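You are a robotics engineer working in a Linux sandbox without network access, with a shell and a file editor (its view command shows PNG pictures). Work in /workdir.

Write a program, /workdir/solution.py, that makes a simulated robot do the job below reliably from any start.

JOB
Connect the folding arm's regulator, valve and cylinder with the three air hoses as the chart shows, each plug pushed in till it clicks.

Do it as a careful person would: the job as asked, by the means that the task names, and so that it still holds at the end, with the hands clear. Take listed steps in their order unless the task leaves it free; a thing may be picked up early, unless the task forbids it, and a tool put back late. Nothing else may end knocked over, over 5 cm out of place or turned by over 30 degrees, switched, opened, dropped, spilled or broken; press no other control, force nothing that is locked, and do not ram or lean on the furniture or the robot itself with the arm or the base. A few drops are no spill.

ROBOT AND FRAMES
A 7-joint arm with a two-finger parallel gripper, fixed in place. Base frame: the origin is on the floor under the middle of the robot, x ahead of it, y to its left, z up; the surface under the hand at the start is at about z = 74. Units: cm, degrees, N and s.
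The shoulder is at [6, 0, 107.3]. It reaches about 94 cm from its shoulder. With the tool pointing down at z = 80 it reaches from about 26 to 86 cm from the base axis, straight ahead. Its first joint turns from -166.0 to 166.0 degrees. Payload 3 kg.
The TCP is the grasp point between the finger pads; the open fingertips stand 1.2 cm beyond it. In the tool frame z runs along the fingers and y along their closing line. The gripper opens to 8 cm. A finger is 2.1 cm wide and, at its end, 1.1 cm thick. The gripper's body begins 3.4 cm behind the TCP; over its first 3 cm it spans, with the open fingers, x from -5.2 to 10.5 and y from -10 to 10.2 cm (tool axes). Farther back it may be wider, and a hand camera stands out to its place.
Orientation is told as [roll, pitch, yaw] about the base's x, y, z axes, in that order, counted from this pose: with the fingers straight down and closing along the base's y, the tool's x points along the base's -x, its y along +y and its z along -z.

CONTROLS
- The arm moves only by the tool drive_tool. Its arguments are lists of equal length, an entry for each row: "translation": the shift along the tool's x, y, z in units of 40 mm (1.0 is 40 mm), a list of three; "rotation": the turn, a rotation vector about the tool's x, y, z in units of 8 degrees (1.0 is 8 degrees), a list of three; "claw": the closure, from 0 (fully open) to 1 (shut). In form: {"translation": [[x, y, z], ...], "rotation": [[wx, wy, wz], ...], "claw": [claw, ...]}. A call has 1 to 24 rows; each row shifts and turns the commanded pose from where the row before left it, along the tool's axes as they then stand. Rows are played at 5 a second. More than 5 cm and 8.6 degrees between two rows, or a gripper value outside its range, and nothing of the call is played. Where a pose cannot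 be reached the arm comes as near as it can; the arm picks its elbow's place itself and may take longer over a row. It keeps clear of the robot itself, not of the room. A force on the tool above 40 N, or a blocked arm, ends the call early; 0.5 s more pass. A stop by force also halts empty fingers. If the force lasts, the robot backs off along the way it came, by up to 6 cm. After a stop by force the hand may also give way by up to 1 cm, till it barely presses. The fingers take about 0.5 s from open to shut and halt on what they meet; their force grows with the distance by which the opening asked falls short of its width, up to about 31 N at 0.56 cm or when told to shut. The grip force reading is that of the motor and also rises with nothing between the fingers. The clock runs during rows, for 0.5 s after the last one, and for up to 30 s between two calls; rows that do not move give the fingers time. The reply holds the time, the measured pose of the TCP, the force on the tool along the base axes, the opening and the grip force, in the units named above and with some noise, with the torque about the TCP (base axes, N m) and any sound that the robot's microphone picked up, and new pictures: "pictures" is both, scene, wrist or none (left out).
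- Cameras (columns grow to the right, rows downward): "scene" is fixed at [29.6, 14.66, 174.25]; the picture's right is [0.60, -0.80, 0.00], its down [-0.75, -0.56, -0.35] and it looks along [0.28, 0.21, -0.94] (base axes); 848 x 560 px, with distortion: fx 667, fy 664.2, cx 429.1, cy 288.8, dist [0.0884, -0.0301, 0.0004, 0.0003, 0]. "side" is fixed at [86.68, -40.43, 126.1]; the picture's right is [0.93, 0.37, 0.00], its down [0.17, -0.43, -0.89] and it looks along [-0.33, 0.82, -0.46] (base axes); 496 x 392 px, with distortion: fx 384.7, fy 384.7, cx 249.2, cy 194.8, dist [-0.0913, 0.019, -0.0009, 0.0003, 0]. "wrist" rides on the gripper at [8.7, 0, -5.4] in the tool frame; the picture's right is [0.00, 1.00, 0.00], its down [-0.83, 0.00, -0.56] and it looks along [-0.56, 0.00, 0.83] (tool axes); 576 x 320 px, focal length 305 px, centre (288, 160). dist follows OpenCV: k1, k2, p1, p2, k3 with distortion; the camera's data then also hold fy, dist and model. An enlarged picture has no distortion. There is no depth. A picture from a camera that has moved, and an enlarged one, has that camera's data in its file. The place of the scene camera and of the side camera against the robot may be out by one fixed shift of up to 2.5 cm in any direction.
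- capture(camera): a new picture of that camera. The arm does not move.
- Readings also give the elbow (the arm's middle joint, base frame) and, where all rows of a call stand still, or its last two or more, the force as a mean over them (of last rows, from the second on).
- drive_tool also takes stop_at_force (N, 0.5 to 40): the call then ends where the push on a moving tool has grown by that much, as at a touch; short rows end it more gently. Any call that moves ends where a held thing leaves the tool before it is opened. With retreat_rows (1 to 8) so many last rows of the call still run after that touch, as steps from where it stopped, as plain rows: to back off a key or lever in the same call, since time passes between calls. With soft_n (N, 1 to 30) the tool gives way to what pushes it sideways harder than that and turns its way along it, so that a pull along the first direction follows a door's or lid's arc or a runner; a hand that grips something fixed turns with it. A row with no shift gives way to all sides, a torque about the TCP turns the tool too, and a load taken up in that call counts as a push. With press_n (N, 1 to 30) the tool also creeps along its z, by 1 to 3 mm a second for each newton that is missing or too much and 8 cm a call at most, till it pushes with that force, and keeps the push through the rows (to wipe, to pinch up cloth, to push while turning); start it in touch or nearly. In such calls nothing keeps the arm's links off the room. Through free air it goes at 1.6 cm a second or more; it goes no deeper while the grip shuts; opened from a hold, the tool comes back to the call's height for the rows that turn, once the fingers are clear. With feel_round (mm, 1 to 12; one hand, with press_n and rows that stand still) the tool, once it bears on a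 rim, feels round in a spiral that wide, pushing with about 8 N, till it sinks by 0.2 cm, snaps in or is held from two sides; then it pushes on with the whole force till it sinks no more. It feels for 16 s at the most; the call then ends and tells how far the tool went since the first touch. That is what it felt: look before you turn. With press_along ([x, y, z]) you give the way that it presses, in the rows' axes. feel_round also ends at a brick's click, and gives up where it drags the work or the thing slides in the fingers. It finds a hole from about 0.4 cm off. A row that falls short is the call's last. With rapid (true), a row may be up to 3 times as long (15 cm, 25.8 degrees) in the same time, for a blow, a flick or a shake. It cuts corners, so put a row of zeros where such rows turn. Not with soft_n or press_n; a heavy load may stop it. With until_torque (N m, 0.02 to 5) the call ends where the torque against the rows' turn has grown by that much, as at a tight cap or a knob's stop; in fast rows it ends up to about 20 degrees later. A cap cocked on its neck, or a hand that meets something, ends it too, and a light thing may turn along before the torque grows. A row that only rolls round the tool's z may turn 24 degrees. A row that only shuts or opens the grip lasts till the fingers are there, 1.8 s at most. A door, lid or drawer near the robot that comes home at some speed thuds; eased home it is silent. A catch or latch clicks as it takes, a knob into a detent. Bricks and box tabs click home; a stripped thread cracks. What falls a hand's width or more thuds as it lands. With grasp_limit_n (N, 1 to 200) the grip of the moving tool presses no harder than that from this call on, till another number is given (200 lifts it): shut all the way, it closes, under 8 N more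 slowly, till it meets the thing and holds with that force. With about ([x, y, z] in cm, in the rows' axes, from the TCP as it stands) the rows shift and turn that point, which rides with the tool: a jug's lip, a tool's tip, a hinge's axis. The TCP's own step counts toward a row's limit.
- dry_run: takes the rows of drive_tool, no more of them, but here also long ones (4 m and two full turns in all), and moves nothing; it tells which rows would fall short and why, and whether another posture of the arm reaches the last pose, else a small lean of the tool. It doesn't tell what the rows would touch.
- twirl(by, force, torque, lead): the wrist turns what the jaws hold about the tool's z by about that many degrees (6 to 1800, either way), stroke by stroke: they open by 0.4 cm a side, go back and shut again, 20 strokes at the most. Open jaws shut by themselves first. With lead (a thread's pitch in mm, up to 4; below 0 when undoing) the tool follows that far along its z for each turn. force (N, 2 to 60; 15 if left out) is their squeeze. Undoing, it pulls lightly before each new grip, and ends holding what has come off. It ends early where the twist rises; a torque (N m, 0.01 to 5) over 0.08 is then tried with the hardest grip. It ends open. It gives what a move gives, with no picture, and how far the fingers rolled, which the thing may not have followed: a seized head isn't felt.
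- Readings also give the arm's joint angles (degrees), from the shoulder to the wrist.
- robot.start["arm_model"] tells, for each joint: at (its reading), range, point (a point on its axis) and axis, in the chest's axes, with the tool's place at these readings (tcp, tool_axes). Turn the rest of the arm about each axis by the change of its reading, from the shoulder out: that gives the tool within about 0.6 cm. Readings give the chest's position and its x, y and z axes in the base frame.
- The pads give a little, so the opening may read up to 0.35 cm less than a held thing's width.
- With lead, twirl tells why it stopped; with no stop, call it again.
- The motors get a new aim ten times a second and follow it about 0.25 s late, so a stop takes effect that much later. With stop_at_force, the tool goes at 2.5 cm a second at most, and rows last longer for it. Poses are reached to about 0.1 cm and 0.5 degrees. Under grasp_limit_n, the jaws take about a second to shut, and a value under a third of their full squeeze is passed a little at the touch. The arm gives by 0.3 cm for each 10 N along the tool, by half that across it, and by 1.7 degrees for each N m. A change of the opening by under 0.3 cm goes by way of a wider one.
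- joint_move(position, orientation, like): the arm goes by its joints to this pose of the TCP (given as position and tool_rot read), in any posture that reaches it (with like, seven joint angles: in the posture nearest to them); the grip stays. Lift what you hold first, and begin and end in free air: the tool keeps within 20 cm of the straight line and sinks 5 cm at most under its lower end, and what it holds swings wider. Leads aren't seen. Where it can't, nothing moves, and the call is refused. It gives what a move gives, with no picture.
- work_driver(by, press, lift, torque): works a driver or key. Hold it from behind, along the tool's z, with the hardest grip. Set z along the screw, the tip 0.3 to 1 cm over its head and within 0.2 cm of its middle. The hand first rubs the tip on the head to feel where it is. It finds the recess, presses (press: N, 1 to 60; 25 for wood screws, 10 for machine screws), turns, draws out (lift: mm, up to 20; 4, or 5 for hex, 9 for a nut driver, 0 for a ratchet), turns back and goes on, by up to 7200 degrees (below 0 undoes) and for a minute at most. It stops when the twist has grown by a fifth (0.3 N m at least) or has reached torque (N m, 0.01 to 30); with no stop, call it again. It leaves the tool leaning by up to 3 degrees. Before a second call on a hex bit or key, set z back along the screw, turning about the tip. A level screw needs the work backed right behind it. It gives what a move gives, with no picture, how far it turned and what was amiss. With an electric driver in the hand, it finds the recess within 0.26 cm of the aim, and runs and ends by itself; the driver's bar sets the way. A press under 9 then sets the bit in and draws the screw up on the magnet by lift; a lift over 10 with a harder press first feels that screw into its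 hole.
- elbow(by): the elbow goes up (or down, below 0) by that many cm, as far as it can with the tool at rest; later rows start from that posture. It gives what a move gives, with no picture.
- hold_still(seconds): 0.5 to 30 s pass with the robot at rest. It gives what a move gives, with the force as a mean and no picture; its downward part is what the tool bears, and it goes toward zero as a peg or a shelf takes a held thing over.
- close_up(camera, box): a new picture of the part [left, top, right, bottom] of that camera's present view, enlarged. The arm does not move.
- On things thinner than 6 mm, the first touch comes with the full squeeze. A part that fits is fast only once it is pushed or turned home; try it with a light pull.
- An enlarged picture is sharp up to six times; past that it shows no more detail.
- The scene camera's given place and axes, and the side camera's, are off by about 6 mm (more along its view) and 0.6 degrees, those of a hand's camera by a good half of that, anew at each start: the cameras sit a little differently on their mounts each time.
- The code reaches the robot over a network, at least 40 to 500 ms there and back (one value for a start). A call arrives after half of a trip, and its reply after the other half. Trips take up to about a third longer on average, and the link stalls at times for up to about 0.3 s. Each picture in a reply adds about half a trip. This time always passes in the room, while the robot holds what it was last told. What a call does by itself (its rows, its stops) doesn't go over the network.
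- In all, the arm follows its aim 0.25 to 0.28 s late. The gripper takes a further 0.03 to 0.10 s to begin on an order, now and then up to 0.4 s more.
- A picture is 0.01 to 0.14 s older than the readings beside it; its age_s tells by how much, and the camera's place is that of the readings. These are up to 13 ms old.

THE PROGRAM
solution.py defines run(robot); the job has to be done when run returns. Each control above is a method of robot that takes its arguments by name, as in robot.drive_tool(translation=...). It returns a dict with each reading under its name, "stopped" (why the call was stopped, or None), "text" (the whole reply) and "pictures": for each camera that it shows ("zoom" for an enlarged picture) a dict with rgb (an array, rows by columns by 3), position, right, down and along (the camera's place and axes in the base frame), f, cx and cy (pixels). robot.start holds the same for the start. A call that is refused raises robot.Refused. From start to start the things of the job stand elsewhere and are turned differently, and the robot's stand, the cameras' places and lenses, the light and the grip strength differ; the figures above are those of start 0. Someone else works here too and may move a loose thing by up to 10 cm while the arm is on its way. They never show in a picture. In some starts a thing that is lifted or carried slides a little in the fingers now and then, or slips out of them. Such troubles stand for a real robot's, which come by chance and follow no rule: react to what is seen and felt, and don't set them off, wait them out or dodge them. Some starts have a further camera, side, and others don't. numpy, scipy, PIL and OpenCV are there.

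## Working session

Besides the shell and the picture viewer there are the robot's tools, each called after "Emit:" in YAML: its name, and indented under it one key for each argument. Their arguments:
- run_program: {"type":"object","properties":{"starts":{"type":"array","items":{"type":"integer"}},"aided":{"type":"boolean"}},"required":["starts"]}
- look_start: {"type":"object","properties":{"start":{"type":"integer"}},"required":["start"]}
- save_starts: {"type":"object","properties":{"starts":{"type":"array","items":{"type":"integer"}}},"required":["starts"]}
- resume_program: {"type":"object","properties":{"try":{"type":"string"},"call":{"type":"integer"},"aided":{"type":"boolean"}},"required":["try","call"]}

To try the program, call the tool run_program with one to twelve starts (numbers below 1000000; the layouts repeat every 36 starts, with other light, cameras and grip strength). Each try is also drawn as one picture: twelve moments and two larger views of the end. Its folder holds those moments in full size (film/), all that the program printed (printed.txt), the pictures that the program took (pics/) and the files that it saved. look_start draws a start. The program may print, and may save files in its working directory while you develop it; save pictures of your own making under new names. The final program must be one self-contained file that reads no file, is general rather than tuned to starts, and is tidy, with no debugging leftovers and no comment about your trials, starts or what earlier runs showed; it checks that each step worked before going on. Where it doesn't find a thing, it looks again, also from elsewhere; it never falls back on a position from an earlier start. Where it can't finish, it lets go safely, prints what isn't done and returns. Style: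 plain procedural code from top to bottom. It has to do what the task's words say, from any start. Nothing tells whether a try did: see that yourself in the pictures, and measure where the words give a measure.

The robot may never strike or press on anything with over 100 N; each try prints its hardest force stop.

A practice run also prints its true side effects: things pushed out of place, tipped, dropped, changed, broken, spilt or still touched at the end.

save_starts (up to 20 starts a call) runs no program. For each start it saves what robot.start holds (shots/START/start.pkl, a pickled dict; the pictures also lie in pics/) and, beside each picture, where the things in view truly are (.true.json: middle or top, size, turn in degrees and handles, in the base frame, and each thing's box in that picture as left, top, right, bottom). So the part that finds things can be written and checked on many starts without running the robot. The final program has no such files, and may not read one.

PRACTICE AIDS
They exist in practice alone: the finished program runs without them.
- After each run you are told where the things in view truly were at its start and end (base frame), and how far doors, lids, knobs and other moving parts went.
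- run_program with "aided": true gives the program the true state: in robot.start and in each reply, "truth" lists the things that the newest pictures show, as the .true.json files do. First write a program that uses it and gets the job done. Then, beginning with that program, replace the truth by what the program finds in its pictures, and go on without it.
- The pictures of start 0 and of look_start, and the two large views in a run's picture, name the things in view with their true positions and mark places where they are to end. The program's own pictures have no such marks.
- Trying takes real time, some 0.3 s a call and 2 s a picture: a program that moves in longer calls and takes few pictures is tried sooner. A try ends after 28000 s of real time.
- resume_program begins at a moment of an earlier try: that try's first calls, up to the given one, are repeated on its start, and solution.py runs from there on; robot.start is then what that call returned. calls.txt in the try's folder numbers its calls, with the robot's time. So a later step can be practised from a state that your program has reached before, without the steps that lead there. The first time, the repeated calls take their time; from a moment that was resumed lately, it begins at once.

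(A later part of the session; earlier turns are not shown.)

```bash
cd /workdir; cat src/a_head.py src/b_move.py src/c_rail.py
```

```text
"""Connect the regulator, the valve and the cylinder with the three air hoses.

The hand camera finds the rail and is calibrated on its six ports. From then on all is told in the
rail's frame: the origin is on the bench under the mouth of port B, x points into the ports, y to
the left and z up. A pose is [x, y, z, heading, tilt, roll] in cm and degrees; with a positive tilt
the fingers point forward and the camera hangs low behind them. A plug is [x, y, z, heading, pitch].

Each round looks the bench over and then does one thing: it pushes a plug into its port, or it draws
a plug that the fingers can't get at into the open.
"""
import cv2
import numpy as np
from scipy.optimize import least_squares
from scipy.spatial import cKDTree
from scipy.spatial.transform import Rotation

# The chart: each hose with its left and its right port.
CHART = {"blue": ("OUT", "P"), "yellow": ("B", "UP"), "red": ("A", "DOWN")}
COLOURS = tuple(CHART)

# When each port has its turn, other things being equal: the valve's crowded ports come first.
PORT_TURN = {"B": 0.0, "P": 0.3, "A": 0.4, "UP": 1.8, "OUT": 1.9, "DOWN": 2.0}
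ROUNDS = 32

# The rail and what stands on it. Boxes are given by two corners.
BENCH_HEIGHT = 74.0
PORT_Y = {"OUT": 16.5, "P": 4.5, "B": 0.0, "A": -4.5, "DOWN": -16.0, "UP": -29.0}
PORT_Z = 5.15
PLATE = np.array([[0.4, -41.5, 0.0], [9.4, 24.5, 0.8]])
FIXTURES = np.array([
    PLATE,
    [[1.0, 14.2, 0.8], [5.6, 18.8, 13.1]],     # regulator
    [[0.3, 14.5, 8.5], [1.0, 18.5, 12.5]],     # its gauge
    [[1.6, 14.8, 13.1], [5.0, 18.2, 16.6]],    # its knob
    [[2.5, 18.8, 4.3], [4.1, 21.6, 6.0]],      # its inlet
    [[1.0, -7.0, 0.8], [5.6, 7.0, 8.4]],       # valve
    [[1.6, -7.8, 8.4], [5.0, 5.0, 11.4]],      # its solenoid
    [[1.0, -41.0, 0.8], [5.8, -14.0, 8.4]],    # cylinder
    [[10.0, -45.0, 0.0], [40.0, 28.0, 27.0]],  # where the chart stands
] + [[[0.0, y - 1.0, PORT_Z - 1.0], [1.0, y + 1.0, PORT_Z + 1.1]] for y in PORT_Y.values()])

# The tilts at which the hand clears what stands over each port, the best first.
PORT_TILTS = {"OUT": (30,), "P": (22, 16, 30), "B": (22, 16, 30), "A": (22, 16, 30),
              "DOWN": (20, 12, 6, 30), "UP": (20, 12, 6, 30)}

# A plug, measured from the middle of its hexagon along its axis.
HEX_HALF, HEX_FLAT, TIP = 1.35, 0.74, 2.75
PLUG_PARTS = ((0.0, 1.35, 0.8), (-1.8, 0.5, 0.42), (-2.8, 0.6, 0.33))    # middle, half length, radius
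GRIP_BACK = 0.55
PLUG_WIDTH, HOSE_WIDTH = 1.5, 0.5    # as the fingers read them

# The arm in the base frame, and the hand in the tool frame.
SHOULDER = np.array([6.0, 0.0, 107.3])
UPPER_ARM, FOREARM = 32.66, 39.28
FINGERS_DOWN = np.diag([-1.0, 1.0, -1.0])
CAMERA_PLACE = np.array([8.7, 0.0, -5.35])
CAMERA_AXES = np.array([[0.0, 1.0, 0.0], [-0.8275, 0.0, -0.5614], [-0.5614, 0.0, 0.8275]])
HAND_BODY = np.array([
    [[-1.9, -10.2, -4.6], [1.9, 10.2, -3.4]],
    [[-2.9, -10.2, -12.0], [2.9, 10.2, -4.6]],
    [[-5.3, -1.5, -8.4], [-2.8, 1.5, -4.7]],
    [[2.9, -1.5, -9.0], [11.2, 1.5, -6.6]],
    [[7.0, -1.4, -6.6], [9.8, 1.4, -5.1]],
    [[-6.0, -6.0, -28.0], [6.0, 6.0, -12.0]],
])
FINGER_ROW = 254    # below this row the fingers are in the hand camera's picture
FULL_GAP = 8.0
TRAVEL_Z, CARRY_Z, DRAG_LIFT = 24.0, 8.3, 2.0
UP = np.array([0.0, 0.0, 1.0])
AHEAD = np.array([1.0, 0.0, 0.0])


# ---------------------------------------------------------------- geometry

def turn(heading, tilt=0.0, roll=0.0):
    """The axes (columns) of a frame whose x points along the heading and rises by the tilt."""
    return Rotation.from_euler("ZYX", [heading, -tilt, roll], degrees=True).as_matrix()


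def tool_axes(pose):
    return turn(*pose[3:]) @ FINGERS_DOWN


def shifted(pose, by):
    return np.r_[pose[:3] + by, pose[3:]]


def wrapped(heading):
    """The heading in the range through which the wrist can turn."""
    return (heading + 150.0) % 360.0 - 150.0


def port_mouth(port):
    return np.array([0.0, PORT_Y[port], PORT_Z])


def seat(port):
    """The plug as it sits when it is home in this port."""
    return np.r_[port_mouth(port) - HEX_HALF * AHEAD, 0.0, 0.0]


def in_frame_of(plug, points):
    return (points - plug[:3]) @ turn(plug[3], plug[4])


def box_distance(points, box):
    """The signed distance of points from a box."""
    beyond = np.maximum(box[0] - points, points - box[1])
    return np.linalg.norm(np.maximum(beyond, 0.0), axis=-1) + np.minimum(beyond.max(axis=-1), 0.0)


def in_base(bot, pose):
    """A pose as the robot tells it: position, and roll, pitch and yaw."""
    angles = Rotation.from_matrix(bot["axes"] @ turn(*pose[3:])).as_euler("xyz", degrees=True)
    return bot["origin"] + bot["axes"] @ pose[:3], angles


def corner(a, b, opposite):
    """The angle between the sides a and b of a triangle."""
    return np.degrees(np.arccos(np.clip((a ** 2 + b ** 2 - opposite ** 2) / (2.0 * a * b), -1.0, 1.0)))


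def joint_guess(bot, pose):
    """Roughly the joint angles at this pose, with the elbow straight up."""
    along = bot["axes"] @ tool_axes(pose)[:, 2]
    flange = bot["origin"] + bot["axes"] @ pose[:3] - 20.7 * along - SHOULDER
    bearing = np.degrees(np.arctan2(flange[1], flange[0]))
    lean = np.degrees(np.arctan2(along @ turn(bearing)[:, 0], -along[2]))
    wrist = flange - 8.8 * turn(bearing, lean)[:, 0]
    span = np.linalg.norm(wrist)
    shoulder = np.degrees(np.arccos(wrist[2] / span)) - corner(UPPER_ARM, span, FOREARM) - 14.6
    elbow = 206.8 - corner(UPPER_ARM, FOREARM, span)
    yaw = np.degrees(np.arctan2(bot["axes"][1, 0], bot["axes"][0, 0])) + pose[3]
    return [bearing, shoulder, 0.0, elbow, 0.0, 180.0 - shoulder - elbow - lean, bearing - yaw]


def joint_room(bot, pose):
    """How many degrees the elbow and the wrist have to spare at this pose."""
    joints = joint_guess(bot, pose)
    return min(joints[3] - 42.0, 157.0 - joints[3], joints[5] + 28.0, joints[6] + 198.0, 108.0 - joints[6])


# ---------------------------------------------------------------- moving

def take_reply(bot, reply):
    bot["reply"] = reply
    bot["heard"] += " " + str(reply.get("heard") or "")
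    return reply


def tool_pose(bot):
    reply = bot["reply"]
    place = bot["axes"].T @ (np.array(reply["position"]) - bot["origin"])
    axes = bot["axes"].T @ Rotation.from_euler("xyz", reply["tool_rot"], degrees=True).as_matrix()
    heading, pitch, roll = Rotation.from_matrix(axes).as_euler("ZYX", degrees=True)
    return np.r_[place, wrapped(heading), -pitch, roll]


def row_between(here, there):
    """The translation and the rotation of the row for drive_tool that leads from here to there."""
    axes = tool_axes(here)
    spin = Rotation.from_matrix(axes.T @ tool_axes(there)).as_rotvec(degrees=True)
    return (axes.T @ (there[:3] - here[:3]) / 4.0).tolist(), (spin / 8.0).tolist()


def move(bot, *poses, step=4.0, rest=0, **options):
    """Go through the poses in straight lines. Tells whether the arm got to the end."""
    way = [tool_pose(bot)]
    for goal in poses:
        change = goal - way[-1]
        count = int(max(np.linalg.norm(change[:3]) / step, np.linalg.norm(change[3:]) / 6.5)) + 1
        way += list(np.linspace(way[-1], goal, count + 1)[1:])
    way += way[-1:] * rest
    for first in range(0, len(way) - 1, 24):
        part = way[first:first + 25]
        shifts, turns = zip(*map(row_between, part, part[1:]))
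        reply = take_reply(bot, bot["robot"].drive_tool(
            translation=list(shifts), rotation=list(turns), claw=[bot["claw"]] * len(shifts), **options))
        miss = tool_pose(bot) - part[-1]
        note("   mv", tool_pose(bot).round(1), reply["joint angles"], reply["contact_force"], reply["finger_gap"], reply.get("heard") or "")  #dev
        if reply["stopped"] or np.linalg.norm(miss[:3]) > 1.2 or np.abs(miss[3:]).max() > 5.0:
            (note if options.get("stop_at_force") == 18 or (reply["stopped"] and options.get("stop_at_force", 40) < 7) else print)("   stop:", (reply["stopped"] or "short")[15:50], tool_pose(bot).round(1), "goal", poses[-1].round(1))  #dev
            return False
    return True


def drawn_in(bot, pose):
    """The pose, drawn in toward the robot as far as it is out of reach."""
    inward = (bot["axes"].T @ (SHOULDER - bot["origin"]) - pose[:3]) * [1.0, 1.0, 0.0]
    for _ in range(40):
        if joint_guess(bot, pose)[3] > 53.0:
            break
        pose = shifted(pose, inward / np.linalg.norm(inward))
    return pose


def aloft(bot, pose):
    """The pose over this one from which the hand can go anywhere."""
    return drawn_in(bot, np.r_[pose[:2], TRAVEL_Z, pose[3], min(pose[4], 5.0), 0.0])


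def wrist_over(bot):
    """Whether the wrist has turned over. The hand can then only go up if it tilts forward."""
    joints = bot["reply"]["joint angles"]
    return abs(joints[4]) > 90.0 and joints[5] < 0.0


def wound(bot):
    """How far the arm has wound its shoulder or its wrist round."""
    joints = bot["reply"]["joint angles"]
    return max(abs(joints[2]), abs(joints[4]) - 20.0)


def rise(bot):
    """Take the empty hand up. A hose that hangs on it is shed by turning to one side."""
    for swing in (70.0, -140.0, 70.0, 0.0):
        here = tool_pose(bot)
        top = np.r_[here[:2], TRAVEL_Z, here[3], 50.0, 0.0] if wrist_over(bot) else aloft(bot, here)
        if here[2] > TRAVEL_Z - 1.0 or move(bot, np.r_[here[:2], max(here[2], 12.0), here[3:]], top, stop_at_force=4):
            break
        here = tool_pose(bot)
        if here[2] > 11.0 and bot["reply"]["stopped"]:
            lower = np.r_[min(here[0], -4.0), here[1], max(here[2] - 4.0, 11.0), here[3:]]
            move(bot, lower, lower + [-4.0, 0.0, 0.0, swing, 0.0, 0.0], stop_at_force=8)
    if wound(bot) > 28.0:
        unwind(bot)


def unwind(bot):
    """Bring the arm back to its plain posture, high over the bench."""
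    here = tool_pose(bot)
    joints = bot["reply"]["joint angles"]  #dev
    clear = np.array([-14.0, np.clip(here[1], -20.0, 15.0), 38.0])
    move(bot, np.r_[clear, here[3], 70.0 if wrist_over(bot) else here[4], 0.0])
    plain = np.r_[clear, 0.0, 0.0, 0.0]
    position, angles = in_base(bot, plain)
    try:
        take_reply(bot, bot["robot"].joint_move(
            position=position.tolist(), orientation=angles.tolist(), like=joint_guess(bot, plain)))
        note("   unwound", joints, bot["reply"]["joint angles"], bot["reply"]["stopped"])  #dev
    except bot["robot"].Refused:
        print("The arm could not be unwound; going on as it is.")


def settle_on(bot, pose, within=0.08, **options):
    """Take out what the arm's friction leaves of the way to a pose close by."""
    for _ in range(3):
        miss = pose - tool_pose(bot)
        if np.linalg.norm(miss[:3]) < within and np.abs(miss[3:]).max() < 0.8:
            break
        if not move(bot, pose - 0.25 * miss, **options):
            return False
    return True


def set_gap(bot, gap):
    """Open or shut the fingers where they stand, and tell the opening that they then have."""
    bot["claw"] = float(np.clip(1.0 - gap / FULL_GAP, 0.0, 1.0))
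    still = [[0.0, 0.0, 0.0]] * 3
    reply = bot["robot"].drive_tool(translation=still, rotation=still, claw=[bot["claw"]] * 3)
    return take_reply(bot, reply)["finger_gap"]


# ---------------------------------------------------------------- cameras

def make_view(bot, picture, on_hand=True):
    """A picture with its camera in the working frame, and the hand camera's mount put right."""
    axes = np.array([picture["right"], picture["down"], picture["along"]], float) @ bot["axes"]
    view = {
        "rgb": np.asarray(picture["rgb"]),
        "place": bot["axes"].T @ (np.asarray(picture["position"], float) - bot["origin"]),
        "axes": axes,
        "focal": np.array([picture["f"], picture.get("fy", picture["f"])], float),
        "centre": np.array([picture["cx"], picture["cy"]], float) - 0.5,
        "dist": np.asarray(picture.get("dist", np.zeros(5)), float),
    }
    return remounted(view, bot["mount"]) if on_hand else view


def remounted(view, mount):
    """The view of a camera that is shifted and turned on its mount, along its own axes."""
    axes = Rotation.from_rotvec(mount[3:], degrees=True).as_matrix().T @ view["axes"]
    return dict(view, place=view["place"] + mount[:3] @ view["axes"], axes=axes)


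def project(view, points):
    """The pixels of points, and their depths."""
    local = (points - view["place"]) @ view["axes"].T
    depth = local[..., 2]
    flat = local[..., :2] / np.maximum(depth, 0.1)[..., None]
    if view["dist"].any():
        square = np.minimum((flat ** 2).sum(axis=-1, keepdims=True), 1.5)
        flat = flat * (1.0 + view["dist"][0] * square + view["dist"][1] * square ** 2)
    return flat * view["focal"] + view["centre"], depth


def sample(view, image, points):
    """What an image of this view holds at a grid of points; 0 outside the picture."""
    pixels = project(view, points)[0].astype(np.float32)
    return cv2.remap(image, pixels[..., 0], pixels[..., 1], cv2.INTER_LINEAR)


def ramp(values, low, high):
    return np.clip((values - low) / (high - low), 0.0, 1.0)


def colour_maps(rgb):
    """For each hose colour, how much each pixel has it, from 0 to 1."""
    def over_half(strength, least):
        peak = np.clip(cv2.dilate(strength, np.ones((5, 5))), least, 1.35 * least)
        return ramp(strength / peak, 0.4, 0.75)

    r, g, b = np.moveaxis(rgb.astype(np.float32) + 5.0, 2, 0)
    redness, yellowness = (r - g) / (r + g), (g - b) / (g + b)
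    return {
        "blue": over_half(0.03 - yellowness, 0.23),
        "red": over_half(redness + 0.1, 0.45) * (1.0 - ramp(yellowness, 0.2, 0.32)),
        "yellow": over_half(yellowness - 0.03, 0.36) * ramp(redness, -0.14, -0.06),
    }


def aiming_pose(bot, target, heading, tilt, roll, distance, low=0.0):
    """The pose from which the hand camera sees the target, that far below its picture's middle."""
    axes = turn(heading, tilt, roll) @ FINGERS_DOWN
    sight = axes @ (CAMERA_AXES[2] + low * CAMERA_AXES[1])
    place = target - distance * sight / np.linalg.norm(sight) - axes @ CAMERA_PLACE
    return drawn_in(bot, np.r_[place, heading, tilt, roll])


def hand_view(bot):
    return make_view(bot, bot["robot"].capture(camera="wrist")["pictures"]["wrist"])


def view_from(bot, pose):
    for _ in range(2):
        if wound(bot) > 75.0:
            rise(bot)
        if move(bot, pose, rest=2) or wound(bot) <= 75.0:
            break
    return hand_view(bot)


# ---------------------------------------------------------------- finding the rail

def set_frame(bot, place, heading):
    """Make the frame at this place and heading, told in the working frame, the working frame."""
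    bot["origin"] = bot["origin"] + bot["axes"] @ place
    bot["axes"] = bot["axes"] @ turn(heading)


def find_plate(view, middle, span, cell, headings):
    """The best fit of the yellow plate on the bench: its score, and the rail frame that it gives."""
    yellow = colour_maps(view["rgb"])["yellow"]
    steps = np.arange(-span, span, cell)
    grid = np.stack(np.meshgrid(steps, steps, [0.7], indexing="ij"), axis=-1)[:, :, 0]
    width, length = np.round((PLATE[1, :2] - PLATE[0, :2]) / cell).astype(int) | 1
    rim = 2 * int(2.5 / cell)
    best = (-1.0, None, None)
    for heading in headings:
        points = grid @ turn(heading).T + middle
        seen = sample(view, yellow, points)
        inner = cv2.blur(seen, (length, width), borderType=cv2.BORDER_CONSTANT)
        outer = cv2.blur(seen, (length + rim, width + rim), borderType=cv2.BORDER_CONSTANT)
        around = outer * (length + rim) * (width + rim) / (length * width) - inner
        score = inner - 1.5 * around
        at = np.unravel_index(score.argmax(), score.shape)
        if score[at] > best[0]:
            best = (score[at], points[at] - turn(heading) @ np.r_[PLATE.mean(axis=0)[:2], 0.7], heading)
    return best


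def spot_rail(bot, sweep):
    """Set the rough rail frame from the fixed cameras or, with sweep, from a look round with the
    hand camera. Tells whether the rail was seen."""
    bot["origin"], bot["axes"] = BENCH_HEIGHT * UP, np.eye(3)
    fixed = [name for name in ("scene", "side") if name in bot["robot"].start["pictures"]]
    for source in (30.0, 0.0, -30.0, -60.0, 60.0) if sweep else fixed:
        if sweep:
            view = view_from(bot, np.r_[turn(source) @ [48.0, 0.0, 42.0], source, 0.0, 0.0])
        else:
            view = make_view(bot, bot["robot"].capture(camera=source)["pictures"][source], False)
        score, place, heading = find_plate(
            view, np.array([55.0, 0.0, 0.0]), 100.0, 0.7, np.arange(-90.0, 90.0, 2.5))
        if score > 0.3:
            if turn(heading)[:, 0] @ place < 0.0:
                place = place + 2.0 * turn(heading) @ np.r_[PLATE.mean(axis=0)[:2], 0.0]
                heading += 180.0
            set_frame(bot, place, heading)
            note("rough rail", round(score, 2), place.round(1), heading)  #dev
            return True
    return False


def find_bore(view, guess, span):
    """The pixel of the port's mouth near a guess, and how well it matches: a dark bore, a grey
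    ring and a brass face."""
    cell, half = 0.04, 19
    count = half + int(span / cell)
    steps = np.arange(-count, count + 1) * cell
    face = guess + np.stack(np.meshgrid([0.0], steps, steps, indexing="ij"), axis=-1)[0]
    patch = sample(view, view["rgb"].astype(np.float32), face)
    radius = np.hypot(*np.mgrid[-half:half + 1, -half:half + 1])[..., None] * cell
    bore, ring = ramp(radius, 0.32, 0.36), ramp(radius, 0.40, 0.44)
    pattern = (1 - bore) * [25, 28, 28] + (bore - ring) * [125, 125, 120] + ring * [105, 80, 20]
    blur = 0.9 * np.linalg.norm(guess - view["place"]) / view["focal"][0] / cell
    pattern = cv2.GaussianBlur(pattern.astype(np.float32), (0, 0), blur)
    disc = np.repeat(radius < 0.72, 3, axis=2).astype(np.float32)
    match = cv2.matchTemplate(patch, pattern, cv2.TM_CCOEFF_NORMED, mask=disc)
    match = np.nan_to_num(match, nan=0.0, posinf=0.0, neginf=0.0)
    i, j = np.add(np.unravel_index(match[1:-1, 1:-1].argmax(), np.subtract(match.shape, 2)), 1)
    offsets = [0.5 * (a - c) / min(a - 2 * b + c, -1e-6)
               for a, b, c in (match[i - 1:i + 2, j], match[i, j - 1:j + 2])]
    found = face[i + half, j + half] + np.r_[0.0, np.clip(offsets, -1.0, 1.0)] * cell
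    return project(view, found)[0], match[i, j]


def fit_ports(views, guess, span):
    """Fit the rail frame (place, heading) and the camera's mount to the ports in the views.
    Gives these ten numbers, the count of sightings that agree, and their scatter in pixels."""
    def as_seen(view, unknowns):
        view = remounted(view, unknowns[4:])
        axes = turn(unknowns[3])
        return dict(view, place=(view["place"] - unknowns[:3]) @ axes, axes=view["axes"] @ axes)

    sightings = []
    for index, view in enumerate(views):
        view = as_seen(view, guess)
        for port in PORT_Y:
            (u, v), _ = project(view, port_mouth(port))
            sight = port_mouth(port) - view["place"]
            if 20 < u < 556 and 20 < v < FINGER_ROW - 10 and sight[0] > 0.55 * np.linalg.norm(sight):
                pixel, match = find_bore(view, port_mouth(port), span)
                if match > 0.6:
                    sightings.append((index, port_mouth(port), pixel))
    if len(sightings) < 3:
        return guess, 0, np.inf

    def misses(unknowns):
        seen = [as_seen(view, unknowns) for view in views]
        errors = [project(seen[index], mouth)[0] - pixel for index, mouth, pixel in sightings]
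        return np.r_[np.ravel(errors), 0.3 * unknowns[4:], 0.05 * unknowns[:4]]

    fit = least_squares(misses, guess, loss="soft_l1", f_scale=0.3)
    errors = np.linalg.norm(fit.fun[:-10].reshape(-1, 2), axis=1)
    return fit.x, int((errors < 1.0).sum()), float(np.median(errors))


def measure_rail(bot, variant):
    """Refine the rail frame from above, then calibrate it and the camera's mount on the ports."""
    rise(bot)
    middle = np.array([4.0, -8.0, 0.0])
    for _ in range(3):
        view = view_from(bot, aiming_pose(bot, middle, 0.0, -5.0, 0.0, 50.0 + 3.0 * variant))
        score, place, heading = find_plate(view, middle, 55.0, 0.25, np.arange(-10.0, 10.1, 0.5))
        note("plate", round(score, 2), place.round(2), heading)  #dev
        if score < 0.25:
            return False
        set_frame(bot, place, heading)
        if np.linalg.norm(place) < 7.0:
            break
    looks = [(-22.0, 15.0, 22.0, 0.0), (0.0, 30.0, 20.0, 0.0), (0.0, 0.0, 18.0, 22.0),
             (0.0, 0.0, 0.0, 0.0), (0.0, 0.0, 28.0, 0.0), (0.0, 0.0, 18.0, -22.0),
             (0.0, -30.0, 20.0, 0.0), (10.0, 0.0, 20.0, 0.0)]
    views = []
    for y, heading, tilt, roll in looks:
        target = np.array([0.0, y + variant, PORT_Z])
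        pose = aiming_pose(bot, target, heading, tilt, roll, 25.0 + variant, low=0.1)
        views.append(view_from(bot, pose))
    unknowns = np.zeros(10)
    for span in (1.6, 0.6, 0.3):
        unknowns, count, scatter = fit_ports(views, unknowns, span)
        note("ports", unknowns.round(3), count, round(scatter, 3))  #dev
    if count < 16 or scatter > 0.5:
        return False
    set_frame(bot, unknowns[:3], unknowns[3])
    bot["mount"] = unknowns[4:]
    return True
```

```bash
cd /workdir; cat src/d_plugs.py src/e_plan.py
```

```text
# ---------------------------------------------------------------- finding hoses and plugs

def sight_lines(view, pixels):
    """The directions in which the hand camera sees these pixels."""
    flat = (pixels - view["centre"]) / view["focal"]
    lines = np.concatenate([flat, np.ones_like(flat[..., :1])], axis=-1) @ view["axes"]
    return lines / np.linalg.norm(lines, axis=-1, keepdims=True)


def read_colours(view):
    """Add to a view, for each colour: where it shows, where it could be told at all, and how many
    pixels deep each pixel lies within it."""
    maps = colour_maps(view["rgb"])
    in_sight = np.ones(view["rgb"].shape[:2], np.float32)
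    in_sight[FINGER_ROW:] = 0.0
    off_rail = in_sight.copy()
    lines = sight_lines(view, np.indices(in_sight.shape[::-1]).T).astype(np.float32) + 1e-9
    for low, high in (FIXTURES + [[-0.1], [0.1]] - view["place"]).astype(np.float32):
        enters, leaves = np.minimum(low / lines, high / lines), np.maximum(low / lines, high / lines)
        off_rail[np.maximum(enters.max(axis=-1), 0.0) < leaves.min(axis=-1)] = 0.0
    maps["yellow"] = maps["yellow"] * off_rail
    for colour in COLOURS:
        own = maps[colour] * in_sight
        others = cv2.dilate(np.max([maps[c] for c in COLOURS if c != colour], axis=0), np.ones((3, 3)))
        bridged = np.minimum(cv2.morphologyEx(own, cv2.MORPH_CLOSE, np.ones((9, 9))), others)
        solid = cv2.resize(np.maximum(own, bridged), None, fx=3, fy=3) > 0.5
        inside = cv2.distanceTransform(solid.astype(np.uint8), cv2.DIST_L2, 5) / 3.0
        told = np.where(own > 0.5, 1.0, (1.0 - others) * (off_rail if colour == "yellow" else in_sight))
        view[colour] = np.dstack([own, told, inside[1::3, 1::3]]).astype(np.float32)
    return view


def carve(views):
    """For each colour, the points over the bench that have it in all views that show them: rows of
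    x, y, z and the half width of the thing there."""
    xs, ys, heights = np.arange(-48.0, 12.0, 0.25), np.arange(-68.0, 54.0, 0.25), np.arange(0.35, 8.0, 0.4)
    ground = np.stack(np.meshgrid(xs, ys, [0.0]), axis=-1)[:, :, 0]
    total, count, against = np.zeros((3, len(COLOURS), len(heights)) + ground.shape[:2], np.float32)
    for view in views:
        on_ground = ((ground - view["place"]) @ view["axes"].T).astype(np.float32)
        for level, height in enumerate(heights):
            right, down, depth = cv2.split(on_ground + np.float32(height * view["axes"][:, 2]))
            size = np.maximum(depth, 0.1) / np.float32(view["focal"][0])
            u, v = right / size + np.float32(view["centre"][0]), down / size + np.float32(view["centre"][1])
            for index, colour in enumerate(COLOURS):
                own, told, inside = cv2.split(cv2.remap(view[colour], u, v, cv2.INTER_LINEAR))
                total[index, level] += told * inside * size
                count[index, level] += told
                against[index, level] += told * (1.0 - own)
    enough = count > np.where(heights < 1.3, 1.6, 2.6)[:, None, None]
    widths = np.where(enough & (against < 0.2 * count + 0.1), total / np.maximum(count, 1.0), 0.0)
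    clouds = {}
    for colour, width in zip(COLOURS, widths):
        level = (width - 0.012 * heights[:, None, None]).argmax(axis=0)
        width = np.take_along_axis(width, level[None], axis=0)[0]
        clouds[colour] = np.dstack([ground[..., :2], heights[level], width])[width > 0.1]
    return clouds


def plug_outline(plug, place, lines):
    """By how much lines of sight miss a plug [x, y, z, heading, pitch] and the root of its hose."""
    axes = turn(plug[3], plug[4])
    start, lines = (place - plug[:3]) @ axes, lines @ axes
    across = np.maximum(np.hypot(lines[:, 1], lines[:, 2]), 0.05)
    nearest = start - ((lines[:, 1:] @ start[1:]) / across ** 2)[:, None] * lines
    off_axis = np.hypot(nearest[:, 1], nearest[:, 2])
    misses = []
    for middle, half, radius in PLUG_PARTS:
        chord = np.sqrt(np.maximum(radius ** 2 - off_axis ** 2, 1e-3))
        past_end = (np.abs(nearest[:, 0] - middle) - half) * across - chord * np.abs(lines[:, 0])
        misses.append(np.maximum(off_axis - radius, past_end))
    return np.min(misses, axis=0), nearest[:, 0]


def patches_around(views, colour, point):
    """The pixels round a point in each view: camera, lines of sight, colour, weight, pixel size."""
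    patches = []
    for view in views:
        pixel, depth = project(view, point)
        size = max(depth, 3.0) / view["focal"][0]
        steps = np.arange(-3.8, 3.8, max(size, 0.1)) / size
        pixels = (pixel + np.stack(np.meshgrid(steps, steps), axis=-1)).astype(np.float32)
        own, told, _ = cv2.remap(view[colour], pixels, None, cv2.INTER_LINEAR).reshape(-1, 3).T
        lines = sight_lines(view, pixels.reshape(-1, 2))
        patches.append((view["place"], lines[told > 0.05], own[told > 0.05], told[told > 0.05], max(size, 0.1)))
    return patches


def outline_errors(plug, patches):
    """For each patch, how its pixels differ from the plug's outline, and the weight of those near it."""
    for place, lines, own, told, size in patches:
        miss, along = plug_outline(plug, place, lines)
        told = told * (1.0 - ramp(-along, 2.6, 3.0))
        yield (ramp(-miss, -size, size) - own) * told, told * (miss < 0.35) * size ** 2


def misfit(plug, patches):
    return sum((errors ** 2).sum() for errors, _ in outline_errors(plug, patches))


def faults(plug, patches):
    """For each patch that shows the plug, the share of its outline that does not agree."""
    return [np.average(np.abs(errors), weights=near) for errors, near in outline_errors(plug, patches)
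            if near.sum() > 3.0]


def fit_plug(patches, guess):
    """The plug that fits the patches best and does not dip into the bench."""
    def misses(plug):
        dip = max(HEX_FLAT + HEX_HALF * abs(np.sin(np.radians(plug[4]))) - plug[2] - 0.04, 0.0)
        return np.concatenate([errors for errors, _ in outline_errors(plug, patches)] + [[0.05 * plug[4], 60.0 * dip]])

    return least_squares(misses, guess, x_scale=[0.1, 0.1, 0.1, 3.0, 3.0], max_nfev=20, ftol=1e-4).x


def find_plugs(views, colour, cloud):
    """The plugs of a colour that lie about, the best fit first."""
    found = []
    thick = cloud[cloud[:, 3] > 0.5]
    for port in PORT_Y:
        thick = thick[np.linalg.norm(thick[:, :3] - seat(port)[:3], axis=1) > 2.4]
    for _ in range(6):
        if len(thick) == 0:
            break
        spot = thick[thick[:, 3].argmax(), :3]
        thick = thick[np.linalg.norm(thick[:, :2] - spot[:2], axis=1) > 1.6]
        patches = patches_around(views, colour, spot)
        guesses = [np.r_[spot, heading, 0.0] for heading in range(-150, 210, 15)]
        plug = fit_plug(patches, min(guesses, key=lambda guess: misfit(guess, patches)))
        shares = faults(plug, patches)
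        note("  cand", colour, spot.round(1), plug.round(2), np.round(shares, 2))  #dev
        if len(shares) >= 2 and np.mean(shares) < 0.2 and all(
                np.linalg.norm(plug[:3] - seat(port)[:3]) > 1.8 for port in PORT_Y):
            found.append((np.mean(shares), plug))
    plugs = []
    for _, plug in sorted(found, key=lambda entry: entry[0]):
        if all(np.linalg.norm(plug[:3] - other[:3]) > 1.4 for other in plugs):
            plugs.append(plug)
    return plugs


def plug_in_port(views, colour, port):
    """The plug that the views show in this port, however far in, or None."""
    patches = patches_around(views, colour, seat(port)[:3])
    guesses = [seat(port) - [out, 0.0, 0.0, 0.0, 0.0] for out in np.arange(-0.2, 1.5, 0.1)]
    plug = min(guesses, key=lambda guess: misfit(guess, patches))
    shares = faults(plug, patches)
    note("  port", port, round(plug[0] + HEX_HALF, 2), np.round(shares, 2))  #dev
    if not shares or np.median(shares) > 0.41:
        return None
    return plug - [0.2 * (colour == "yellow"), 0.0, 0.0, 0.0, 0.0]    # the brass port merges with yellow


def survey(bot, variant):
    """Look the bench over: the views, the hoses' points, the plugs in ports and those lying about.
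    Each variant looks from other places."""
    rise(bot)
    back, aside, farther = ((0.0, 0.0, 0.0), (-8.0, 4.0, 8.0), (3.0, -5.0, -3.0))[variant % 3]
    looks = [(0.0, -16.0, -90.0, 0.0), (-15.0, -40.0, -10.0, -15.0), (-15.0, -17.0, 0.0, -3.0),
             (-15.0, 5.0, 0.0, -25.0), (-15.0, 30.0, 5.0, -5.0), (0.0, 14.0, 90.0, 0.0)]
    views = []
    for x, y, heading, tilt in looks:
        target = np.array([x + back * (x < 0.0), y + aside, 0.0])
        pose = aiming_pose(bot, target, heading, tilt, 0.0, 44.0 + farther, low=-0.1)
        views.append(read_colours(view_from(bot, pose)))
    scene = {"views": views, "clouds": carve(views), "in_port": {}, "loose": {}}
    for colour, ports in CHART.items():
        for port in ports:
            plug = plug_in_port(views, colour, port)
            if plug is not None:
                scene["in_port"][port] = plug
        missing = sum(port not in scene["in_port"] for port in ports)
        scene["loose"][colour] = find_plugs(views, colour, scene["clouds"][colour])[:missing]
    keep(bot, scene)  #dev
    return scene


# ---------------------------------------------------------------- choosing what to do

def box_points(box):
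    """Points all over the faces of a box."""
    steps = [np.linspace(low, high, int((high - low) / 0.7) + 2) for low, high in box.T]
    points = np.stack(np.meshgrid(*steps), axis=-1).reshape(-1, 3)
    return points[box_distance(points, box) > -0.01]


def rigid_points(ports):
    """Points on what the hand must not touch: the rail and the plugs in these ports."""
    plugs = [np.array([[-3.7, PORT_Y[port] - 0.85, 0.0], [0.0, PORT_Y[port] + 0.85, PORT_Z + 0.85]])
             for port in ports]
    points = np.concatenate([box_points(box) for box in list(FIXTURES) + plugs])
    return points[points[:, 0] < 16.0]


def finger_boxes(gap):
    """The fingers at this opening, with the room between them."""
    return [np.array([[-1.05, -gap / 2 - thick, top], [1.05, gap / 2 + thick, end]])
            for thick, top, end in ((1.1, -0.7, 1.2), (1.8, -2.0, -0.7), (2.6, -3.4, -2.0))]


def clearance(pose, boxes, points):
    """The least distance of points from boxes of the hand at this pose."""
    local = (points - pose[:3]) @ tool_axes(pose)
    local = local[(np.abs(local[:, :2]) < 14.0).all(axis=1)]
    return min(box_distance(local, box).min(initial=3.0) for box in boxes)


def hose_points(clouds, colour, held, length=4.0):
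    """Points on the hoses and plugs around a place that is to be held, and under them down to the
    bench, without that place itself."""
    parts = []
    for other, cloud in clouds.items():
        cloud = cloud[np.linalg.norm(cloud[:, :2] - held[:2], axis=1) < 15.0]
        along, aside, above = in_frame_of(held, cloud[:, :3]).T
        width = 1.4 + 0.6 * np.maximum(above, 0.0) if other == colour else 0.85
        cloud = cloud[(np.abs(aside) > width) | (np.abs(along) > length) | (above > 2.5)]
        tops = cloud[:, :3] + cloud[:, 3:] * UP
        parts += [(tops - drop * UP)[tops[:, 2] > drop] for drop in np.arange(0.0, 8.0, 0.8)]
    return np.concatenate(parts)


def grip_pose(thing, tilt, back):
    """The pose for holding a plug or a hose that far behind this place, the fingertips just off
    the bench where it lies on it."""
    lean = np.radians(abs(tilt))
    tips = 1.2 * np.cos(lean) + 1.05 * np.sin(lean)
    place = thing[:3] - back * turn(thing[3], thing[4])[:, 0]
    return np.r_[place[:2], tips + 0.2 + max(place[2] - HEX_FLAT, 0.0), wrapped(thing[3]), tilt, 0.0]


def grip_room(bot, pose, gap, rigid, soft):
    """How much room the hand has to come down to this pose; below 0 it has too little."""
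    fingers = finger_boxes(gap)
    if clearance(pose, fingers + list(HAND_BODY), rigid) < 0.25 or pose[4] > 32.0 + 4.0 * (pose[2] - 1.8):
        return -9.0
    joints = min(joint_room(bot, shifted(pose, height * UP)) for height in (0.0, 7.0))
    return min(clearance(pose, fingers[:1], soft), clearance(pose, HAND_BODY, soft) + 1.6, 0.2 * joints, 0.6)


def plug_grip(plug, tilt):
    """The pose for holding a plug with the hand at this tilt against it."""
    return grip_pose(plug, tilt + plug[4], GRIP_BACK)


def best_style(bot, plug, port, rigid, soft):
    """The best tilt and opening to take a plug with for this port, and the room that they leave."""
    styles = []
    for rank, tilt in enumerate(PORT_TILTS[port]):
        for gap in (3.2, 2.4):
            room = grip_room(bot, plug_grip(plug, tilt), gap, rigid, soft)
            styles.append((room + (room > 0.0) - 0.1 * rank + 0.3 * gap, {"tilt": tilt, "gap": gap, "room": room}))
    return max(styles, key=lambda entry: entry[0])[1]


def level(plug):
    """The plug, laid flat where it lies on the bench as far as the pictures can tell."""
    return np.r_[plug[:2], HEX_FLAT, plug[3], 0.0] if plug[2] < 0.84 else plug


def pinned(scene, colour):
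    """Whether another hose lies across this one."""
    own = scene["clouds"][colour][:, :3]
    for plug in list(scene["in_port"].values()) + sum(scene["loose"].values(), []):
        own = own[np.linalg.norm(own[:, :2] - plug[:2], axis=1) > 3.5]
    for other, cloud in scene["clouds"].items():
        if other != colour and len(own) and len(cloud):
            apart, nearest = cKDTree(cloud[:, :2]).query(own[:, :2])
            pairs = np.stack([own, cloud[nearest, :3]])[:, apart < 0.55]
            points = np.c_[pairs[..., :2].mean(axis=0), np.maximum(pairs[..., 2].max(axis=0), 0.9)][None]
            if points.size and np.mean([sample(view, view[other][..., 0] - view[colour][..., 0], points)
                                        for view in scene["views"]]) > 0.1:
                return True
    return False


def open_jobs(bot, scene):
    """The plugs that lie about, each with the port that it goes to and its best grip."""
    jobs = []
    for colour, ports in CHART.items():
        ports = [port for port in ports if port not in scene["in_port"]]
        plugs = sorted(scene["loose"][colour], key=lambda plug: -plug[1])
        if len(plugs) == 1:
            ports = sorted(ports, key=lambda port: abs(PORT_Y[port] - plugs[0][1]))
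        for plug, port in zip(map(level, plugs), ports):
            style = best_style(bot, plug, port, scene["rigid"], hose_points(scene["clouds"], colour, plug))
            jobs.append(dict(style, colour=colour, plug=plug, port=port, last=len(ports) == 1,
                             pinned=pinned(scene, colour)))
    return jobs


def lies_over_tip(clouds, colour, plug):
    """Whether another hose passes the plug's tip, so that the plug would lift it."""
    tip = plug[:2] + (TIP - 0.6) * turn(plug[3])[:2, 0]
    return sum((np.linalg.norm(cloud[:, :2] - tip, axis=1) < 1.4).sum()
               for other, cloud in clouds.items() if other != colour) >= 5


def buries(job, port, plug):
    """How far a job's hose, once it is in, would hang over the plug for another port or fence it
    in, from 0 to 1."""
    if port in CHART[job["colour"]]:
        return 0.0
    left, right = (PORT_Y[end] for end in CHART[job["colour"]])
    fenced = job["last"] and right < plug[1] < left and not right <= PORT_Y[port] <= left
    overhang = 11.0 if job["port"] == "UP" else 17.0
    beneath = ramp(-abs(plug[1] - PORT_Y[job["port"]]), -5.0, -2.5)
    return max(beneath, fenced) * ramp(plug[0] + overhang, -4.0, 4.0)


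def next_job(jobs, record):
    """The job whose turn it is, and whether its plug is only to be drawn into the open."""
    def rank(job):
        burial = sum(buries(job, other["port"], other["plug"]) - buries(other, job["port"], job["plug"])
                     for other in jobs)
        return (PORT_TURN[job["port"]] + burial + 0.45 * job["pinned"] + 0.25 * (job["room"] <= 0.0)
                + 0.7 * max(record[job["port"]]["rounds"] - 2, 0))

    job = min(jobs, key=rank)
    if job["room"] <= 0.0 or record[job["port"]]["misses"] >= 2:
        return job, True
    for other in jobs:
        if buries(job, other["port"], other["plug"]) > 0.5:
            mover = job if other["pinned"] and buries(other, job["port"], job["plug"]) > 0.5 else other
            if len(record[mover["port"]]["drags"]) < 2:
                return mover, True
    return job, False


def along_hose(plug, cloud, length):
    """Places on a plug's hose, from the plug on, each with the heading toward the plug."""
    way = -turn(plug[3])[:2, 0]
    point, places = plug[:2] + 2.6 * way, []
    for _ in range(int(length / 1.2)):
        point = point + 1.2 * way
        near = cloud[(np.linalg.norm(cloud[:, :2] - point, axis=1) < 0.9) & (cloud[:, 3] < 0.5)]
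        if len(near) >= 4:
            pull = near[:, :2].mean(axis=0) - point
            pull = pull - (pull @ way) * way
            point, way = point + pull, (way + 0.7 * pull) / np.linalg.norm(way + 0.7 * pull)
            places.append(np.r_[point, np.median(near[:, 2]), np.degrees(np.arctan2(-way[1], -way[0])), 0.0])
    return places


def unseen_jobs(bot, scene):
    """Jobs for plugs that are out of sight, each put where its hose is last seen."""
    jobs = []
    for colour, ports in CHART.items():
        for port, known in (ports, ports[::-1]):
            if known in scene["in_port"] and port not in scene["in_port"] and port not in bot["clicked"]:
                for end in along_hose(scene["in_port"][known], scene["clouds"][colour], 42.0)[-1:]:
                    plug = np.r_[end[:3] - 2.0 * turn(end[3])[:, 0], wrapped(end[3] + 180.0), 0.0]
                    jobs.append({"colour": colour, "plug": plug, "port": port, "room": -9.0,
                                 "last": True, "pinned": False, "unseen": True})
    return jobs


def drag_grips(bot, scene, job):
    """The places on a plug and its hose that the fingers can get at, each with its best grip."""
    plug, colour = job["plug"], job["colour"]
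    grips = []
    for place in ([] if job.get("unseen") else [plug]) + along_hose(plug, scene["clouds"][colour], 20.0):
        gap, width = (2.4, PLUG_WIDTH) if place is plug else (1.6, HOSE_WIDTH)
        soft = hose_points(scene["clouds"], colour, place)
        poses = [grip_pose(np.r_[place[:3], place[3] + about, 0.0], tilt, 0.0)
                 for about in (0.0, 180.0) for tilt in (5.0, -15.0, 25.0)]
        rooms = [grip_room(bot, pose, gap, scene["rigid"], soft) - abs(pose[3]) / 600.0 for pose in poses]
        if max(rooms) > -0.6:
            grips.append({"pose": poses[np.argmax(rooms)], "gap": gap, "width": width, "place": place,
                          "merit": max(rooms) + min(max(rooms), 0.0)})
    return grips


def resting_places(bot, scene, job, jobs, others):
    """Places where a job's plug could lie, each with its merit."""
    plug, port = job["plug"], job["port"]
    heading = wrapped(plug[3])
    heading -= np.clip(heading, -60.0, 60.0) * (abs(heading) > 30.0)
    anchors = [seat(end)[:2] for end in CHART[job["colour"]] if end in scene["in_port"]]
    places = []
    for x in (-9.0, -13.0, -17.0):
        for y in plug[1] + np.arange(-15.0, 15.1, 2.5):
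            laid = np.array([x, y, HEX_FLAT, heading, 0.0])
            way = np.linalg.norm(laid[:2] - plug[:2])
            if way >= 4.0 and all(np.linalg.norm(laid[:2] - anchor) < 29.0 for anchor in anchors):
                soft = hose_points(others, job["colour"], laid, 0.0)
                room = min(grip_room(bot, plug_grip(laid, PORT_TILTS[port][0]), gap, scene["rigid"], soft)
                           for gap in (3.2, 5.0))
                burial = sum(buries(other, port, laid) for other in jobs)
                to_cross = sum((y - PORT_Y[other]) * (PORT_Y[port] - PORT_Y[other]) < 0.0
                               for other in PORT_Y if other not in CHART[job["colour"]])
                places.append((room - burial - 0.35 * to_cross - 0.02 * way - 0.015 * abs(y - PORT_Y[port]), laid))
    return places


def plan_drag(bot, scene, job, jobs, tried):
    """The best way, unlike those tried, to draw a job's plug into the open: a grip on it or on its
    hose, with the goal to take that grip to. None if there is no way."""
    plug = job["plug"]
    others = {colour: cloud for colour, cloud in scene["clouds"].items() if colour != job["colour"]}
    places = resting_places(bot, scene, job, jobs, others)
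    plans = []
    for grip in drag_grips(bot, scene, job):
        pose = grip["pose"]
        distance = np.linalg.norm(pose[:2] - plug[:2])
        for merit, laid in places:
            swing = laid[3] - wrapped(plug[3])
            goal = np.r_[laid[:2] + (turn(swing) @ (pose[:3] - plug[:3]))[:2], pose[2], pose[3] + swing, pose[4:]]
            pull = (goal - pose)[:2] @ turn(grip["place"][3])[:2, :2]
            lost = np.hypot(max(pull[0], 0.0), pull[1]) * ramp(distance, 5.0, 15.0)
            again = sum(np.exp(-np.linalg.norm(np.r_[pose[:2], goal[:2]] - earlier) / 5.0) for earlier in tried)
            plans.append(dict(grip, goal=goal, merit=merit + grip["merit"] - 0.05 * distance - 0.12 * lost - 1.5 * again))
    best = None
    for plan in sorted(plans, key=lambda plan: -plan["merit"])[:150]:
        if best and best["merit"] >= plan["merit"]:
            break
        steps = np.linspace(plan["pose"], plan["goal"], 11)[1:]
        soft = hose_points(others, job["colour"], steps[4], 0.0)
        rooms = [grip_room(bot, shifted(step, DRAG_LIFT * UP), plan["width"], scene["rigid"], soft) for step in steps]
        plan["merit"] += np.minimum(rooms, 0.0).sum()
        if min(rooms) > -2.0 and (best is None or plan["merit"] > best["merit"]):
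            best = plan
    return best
```

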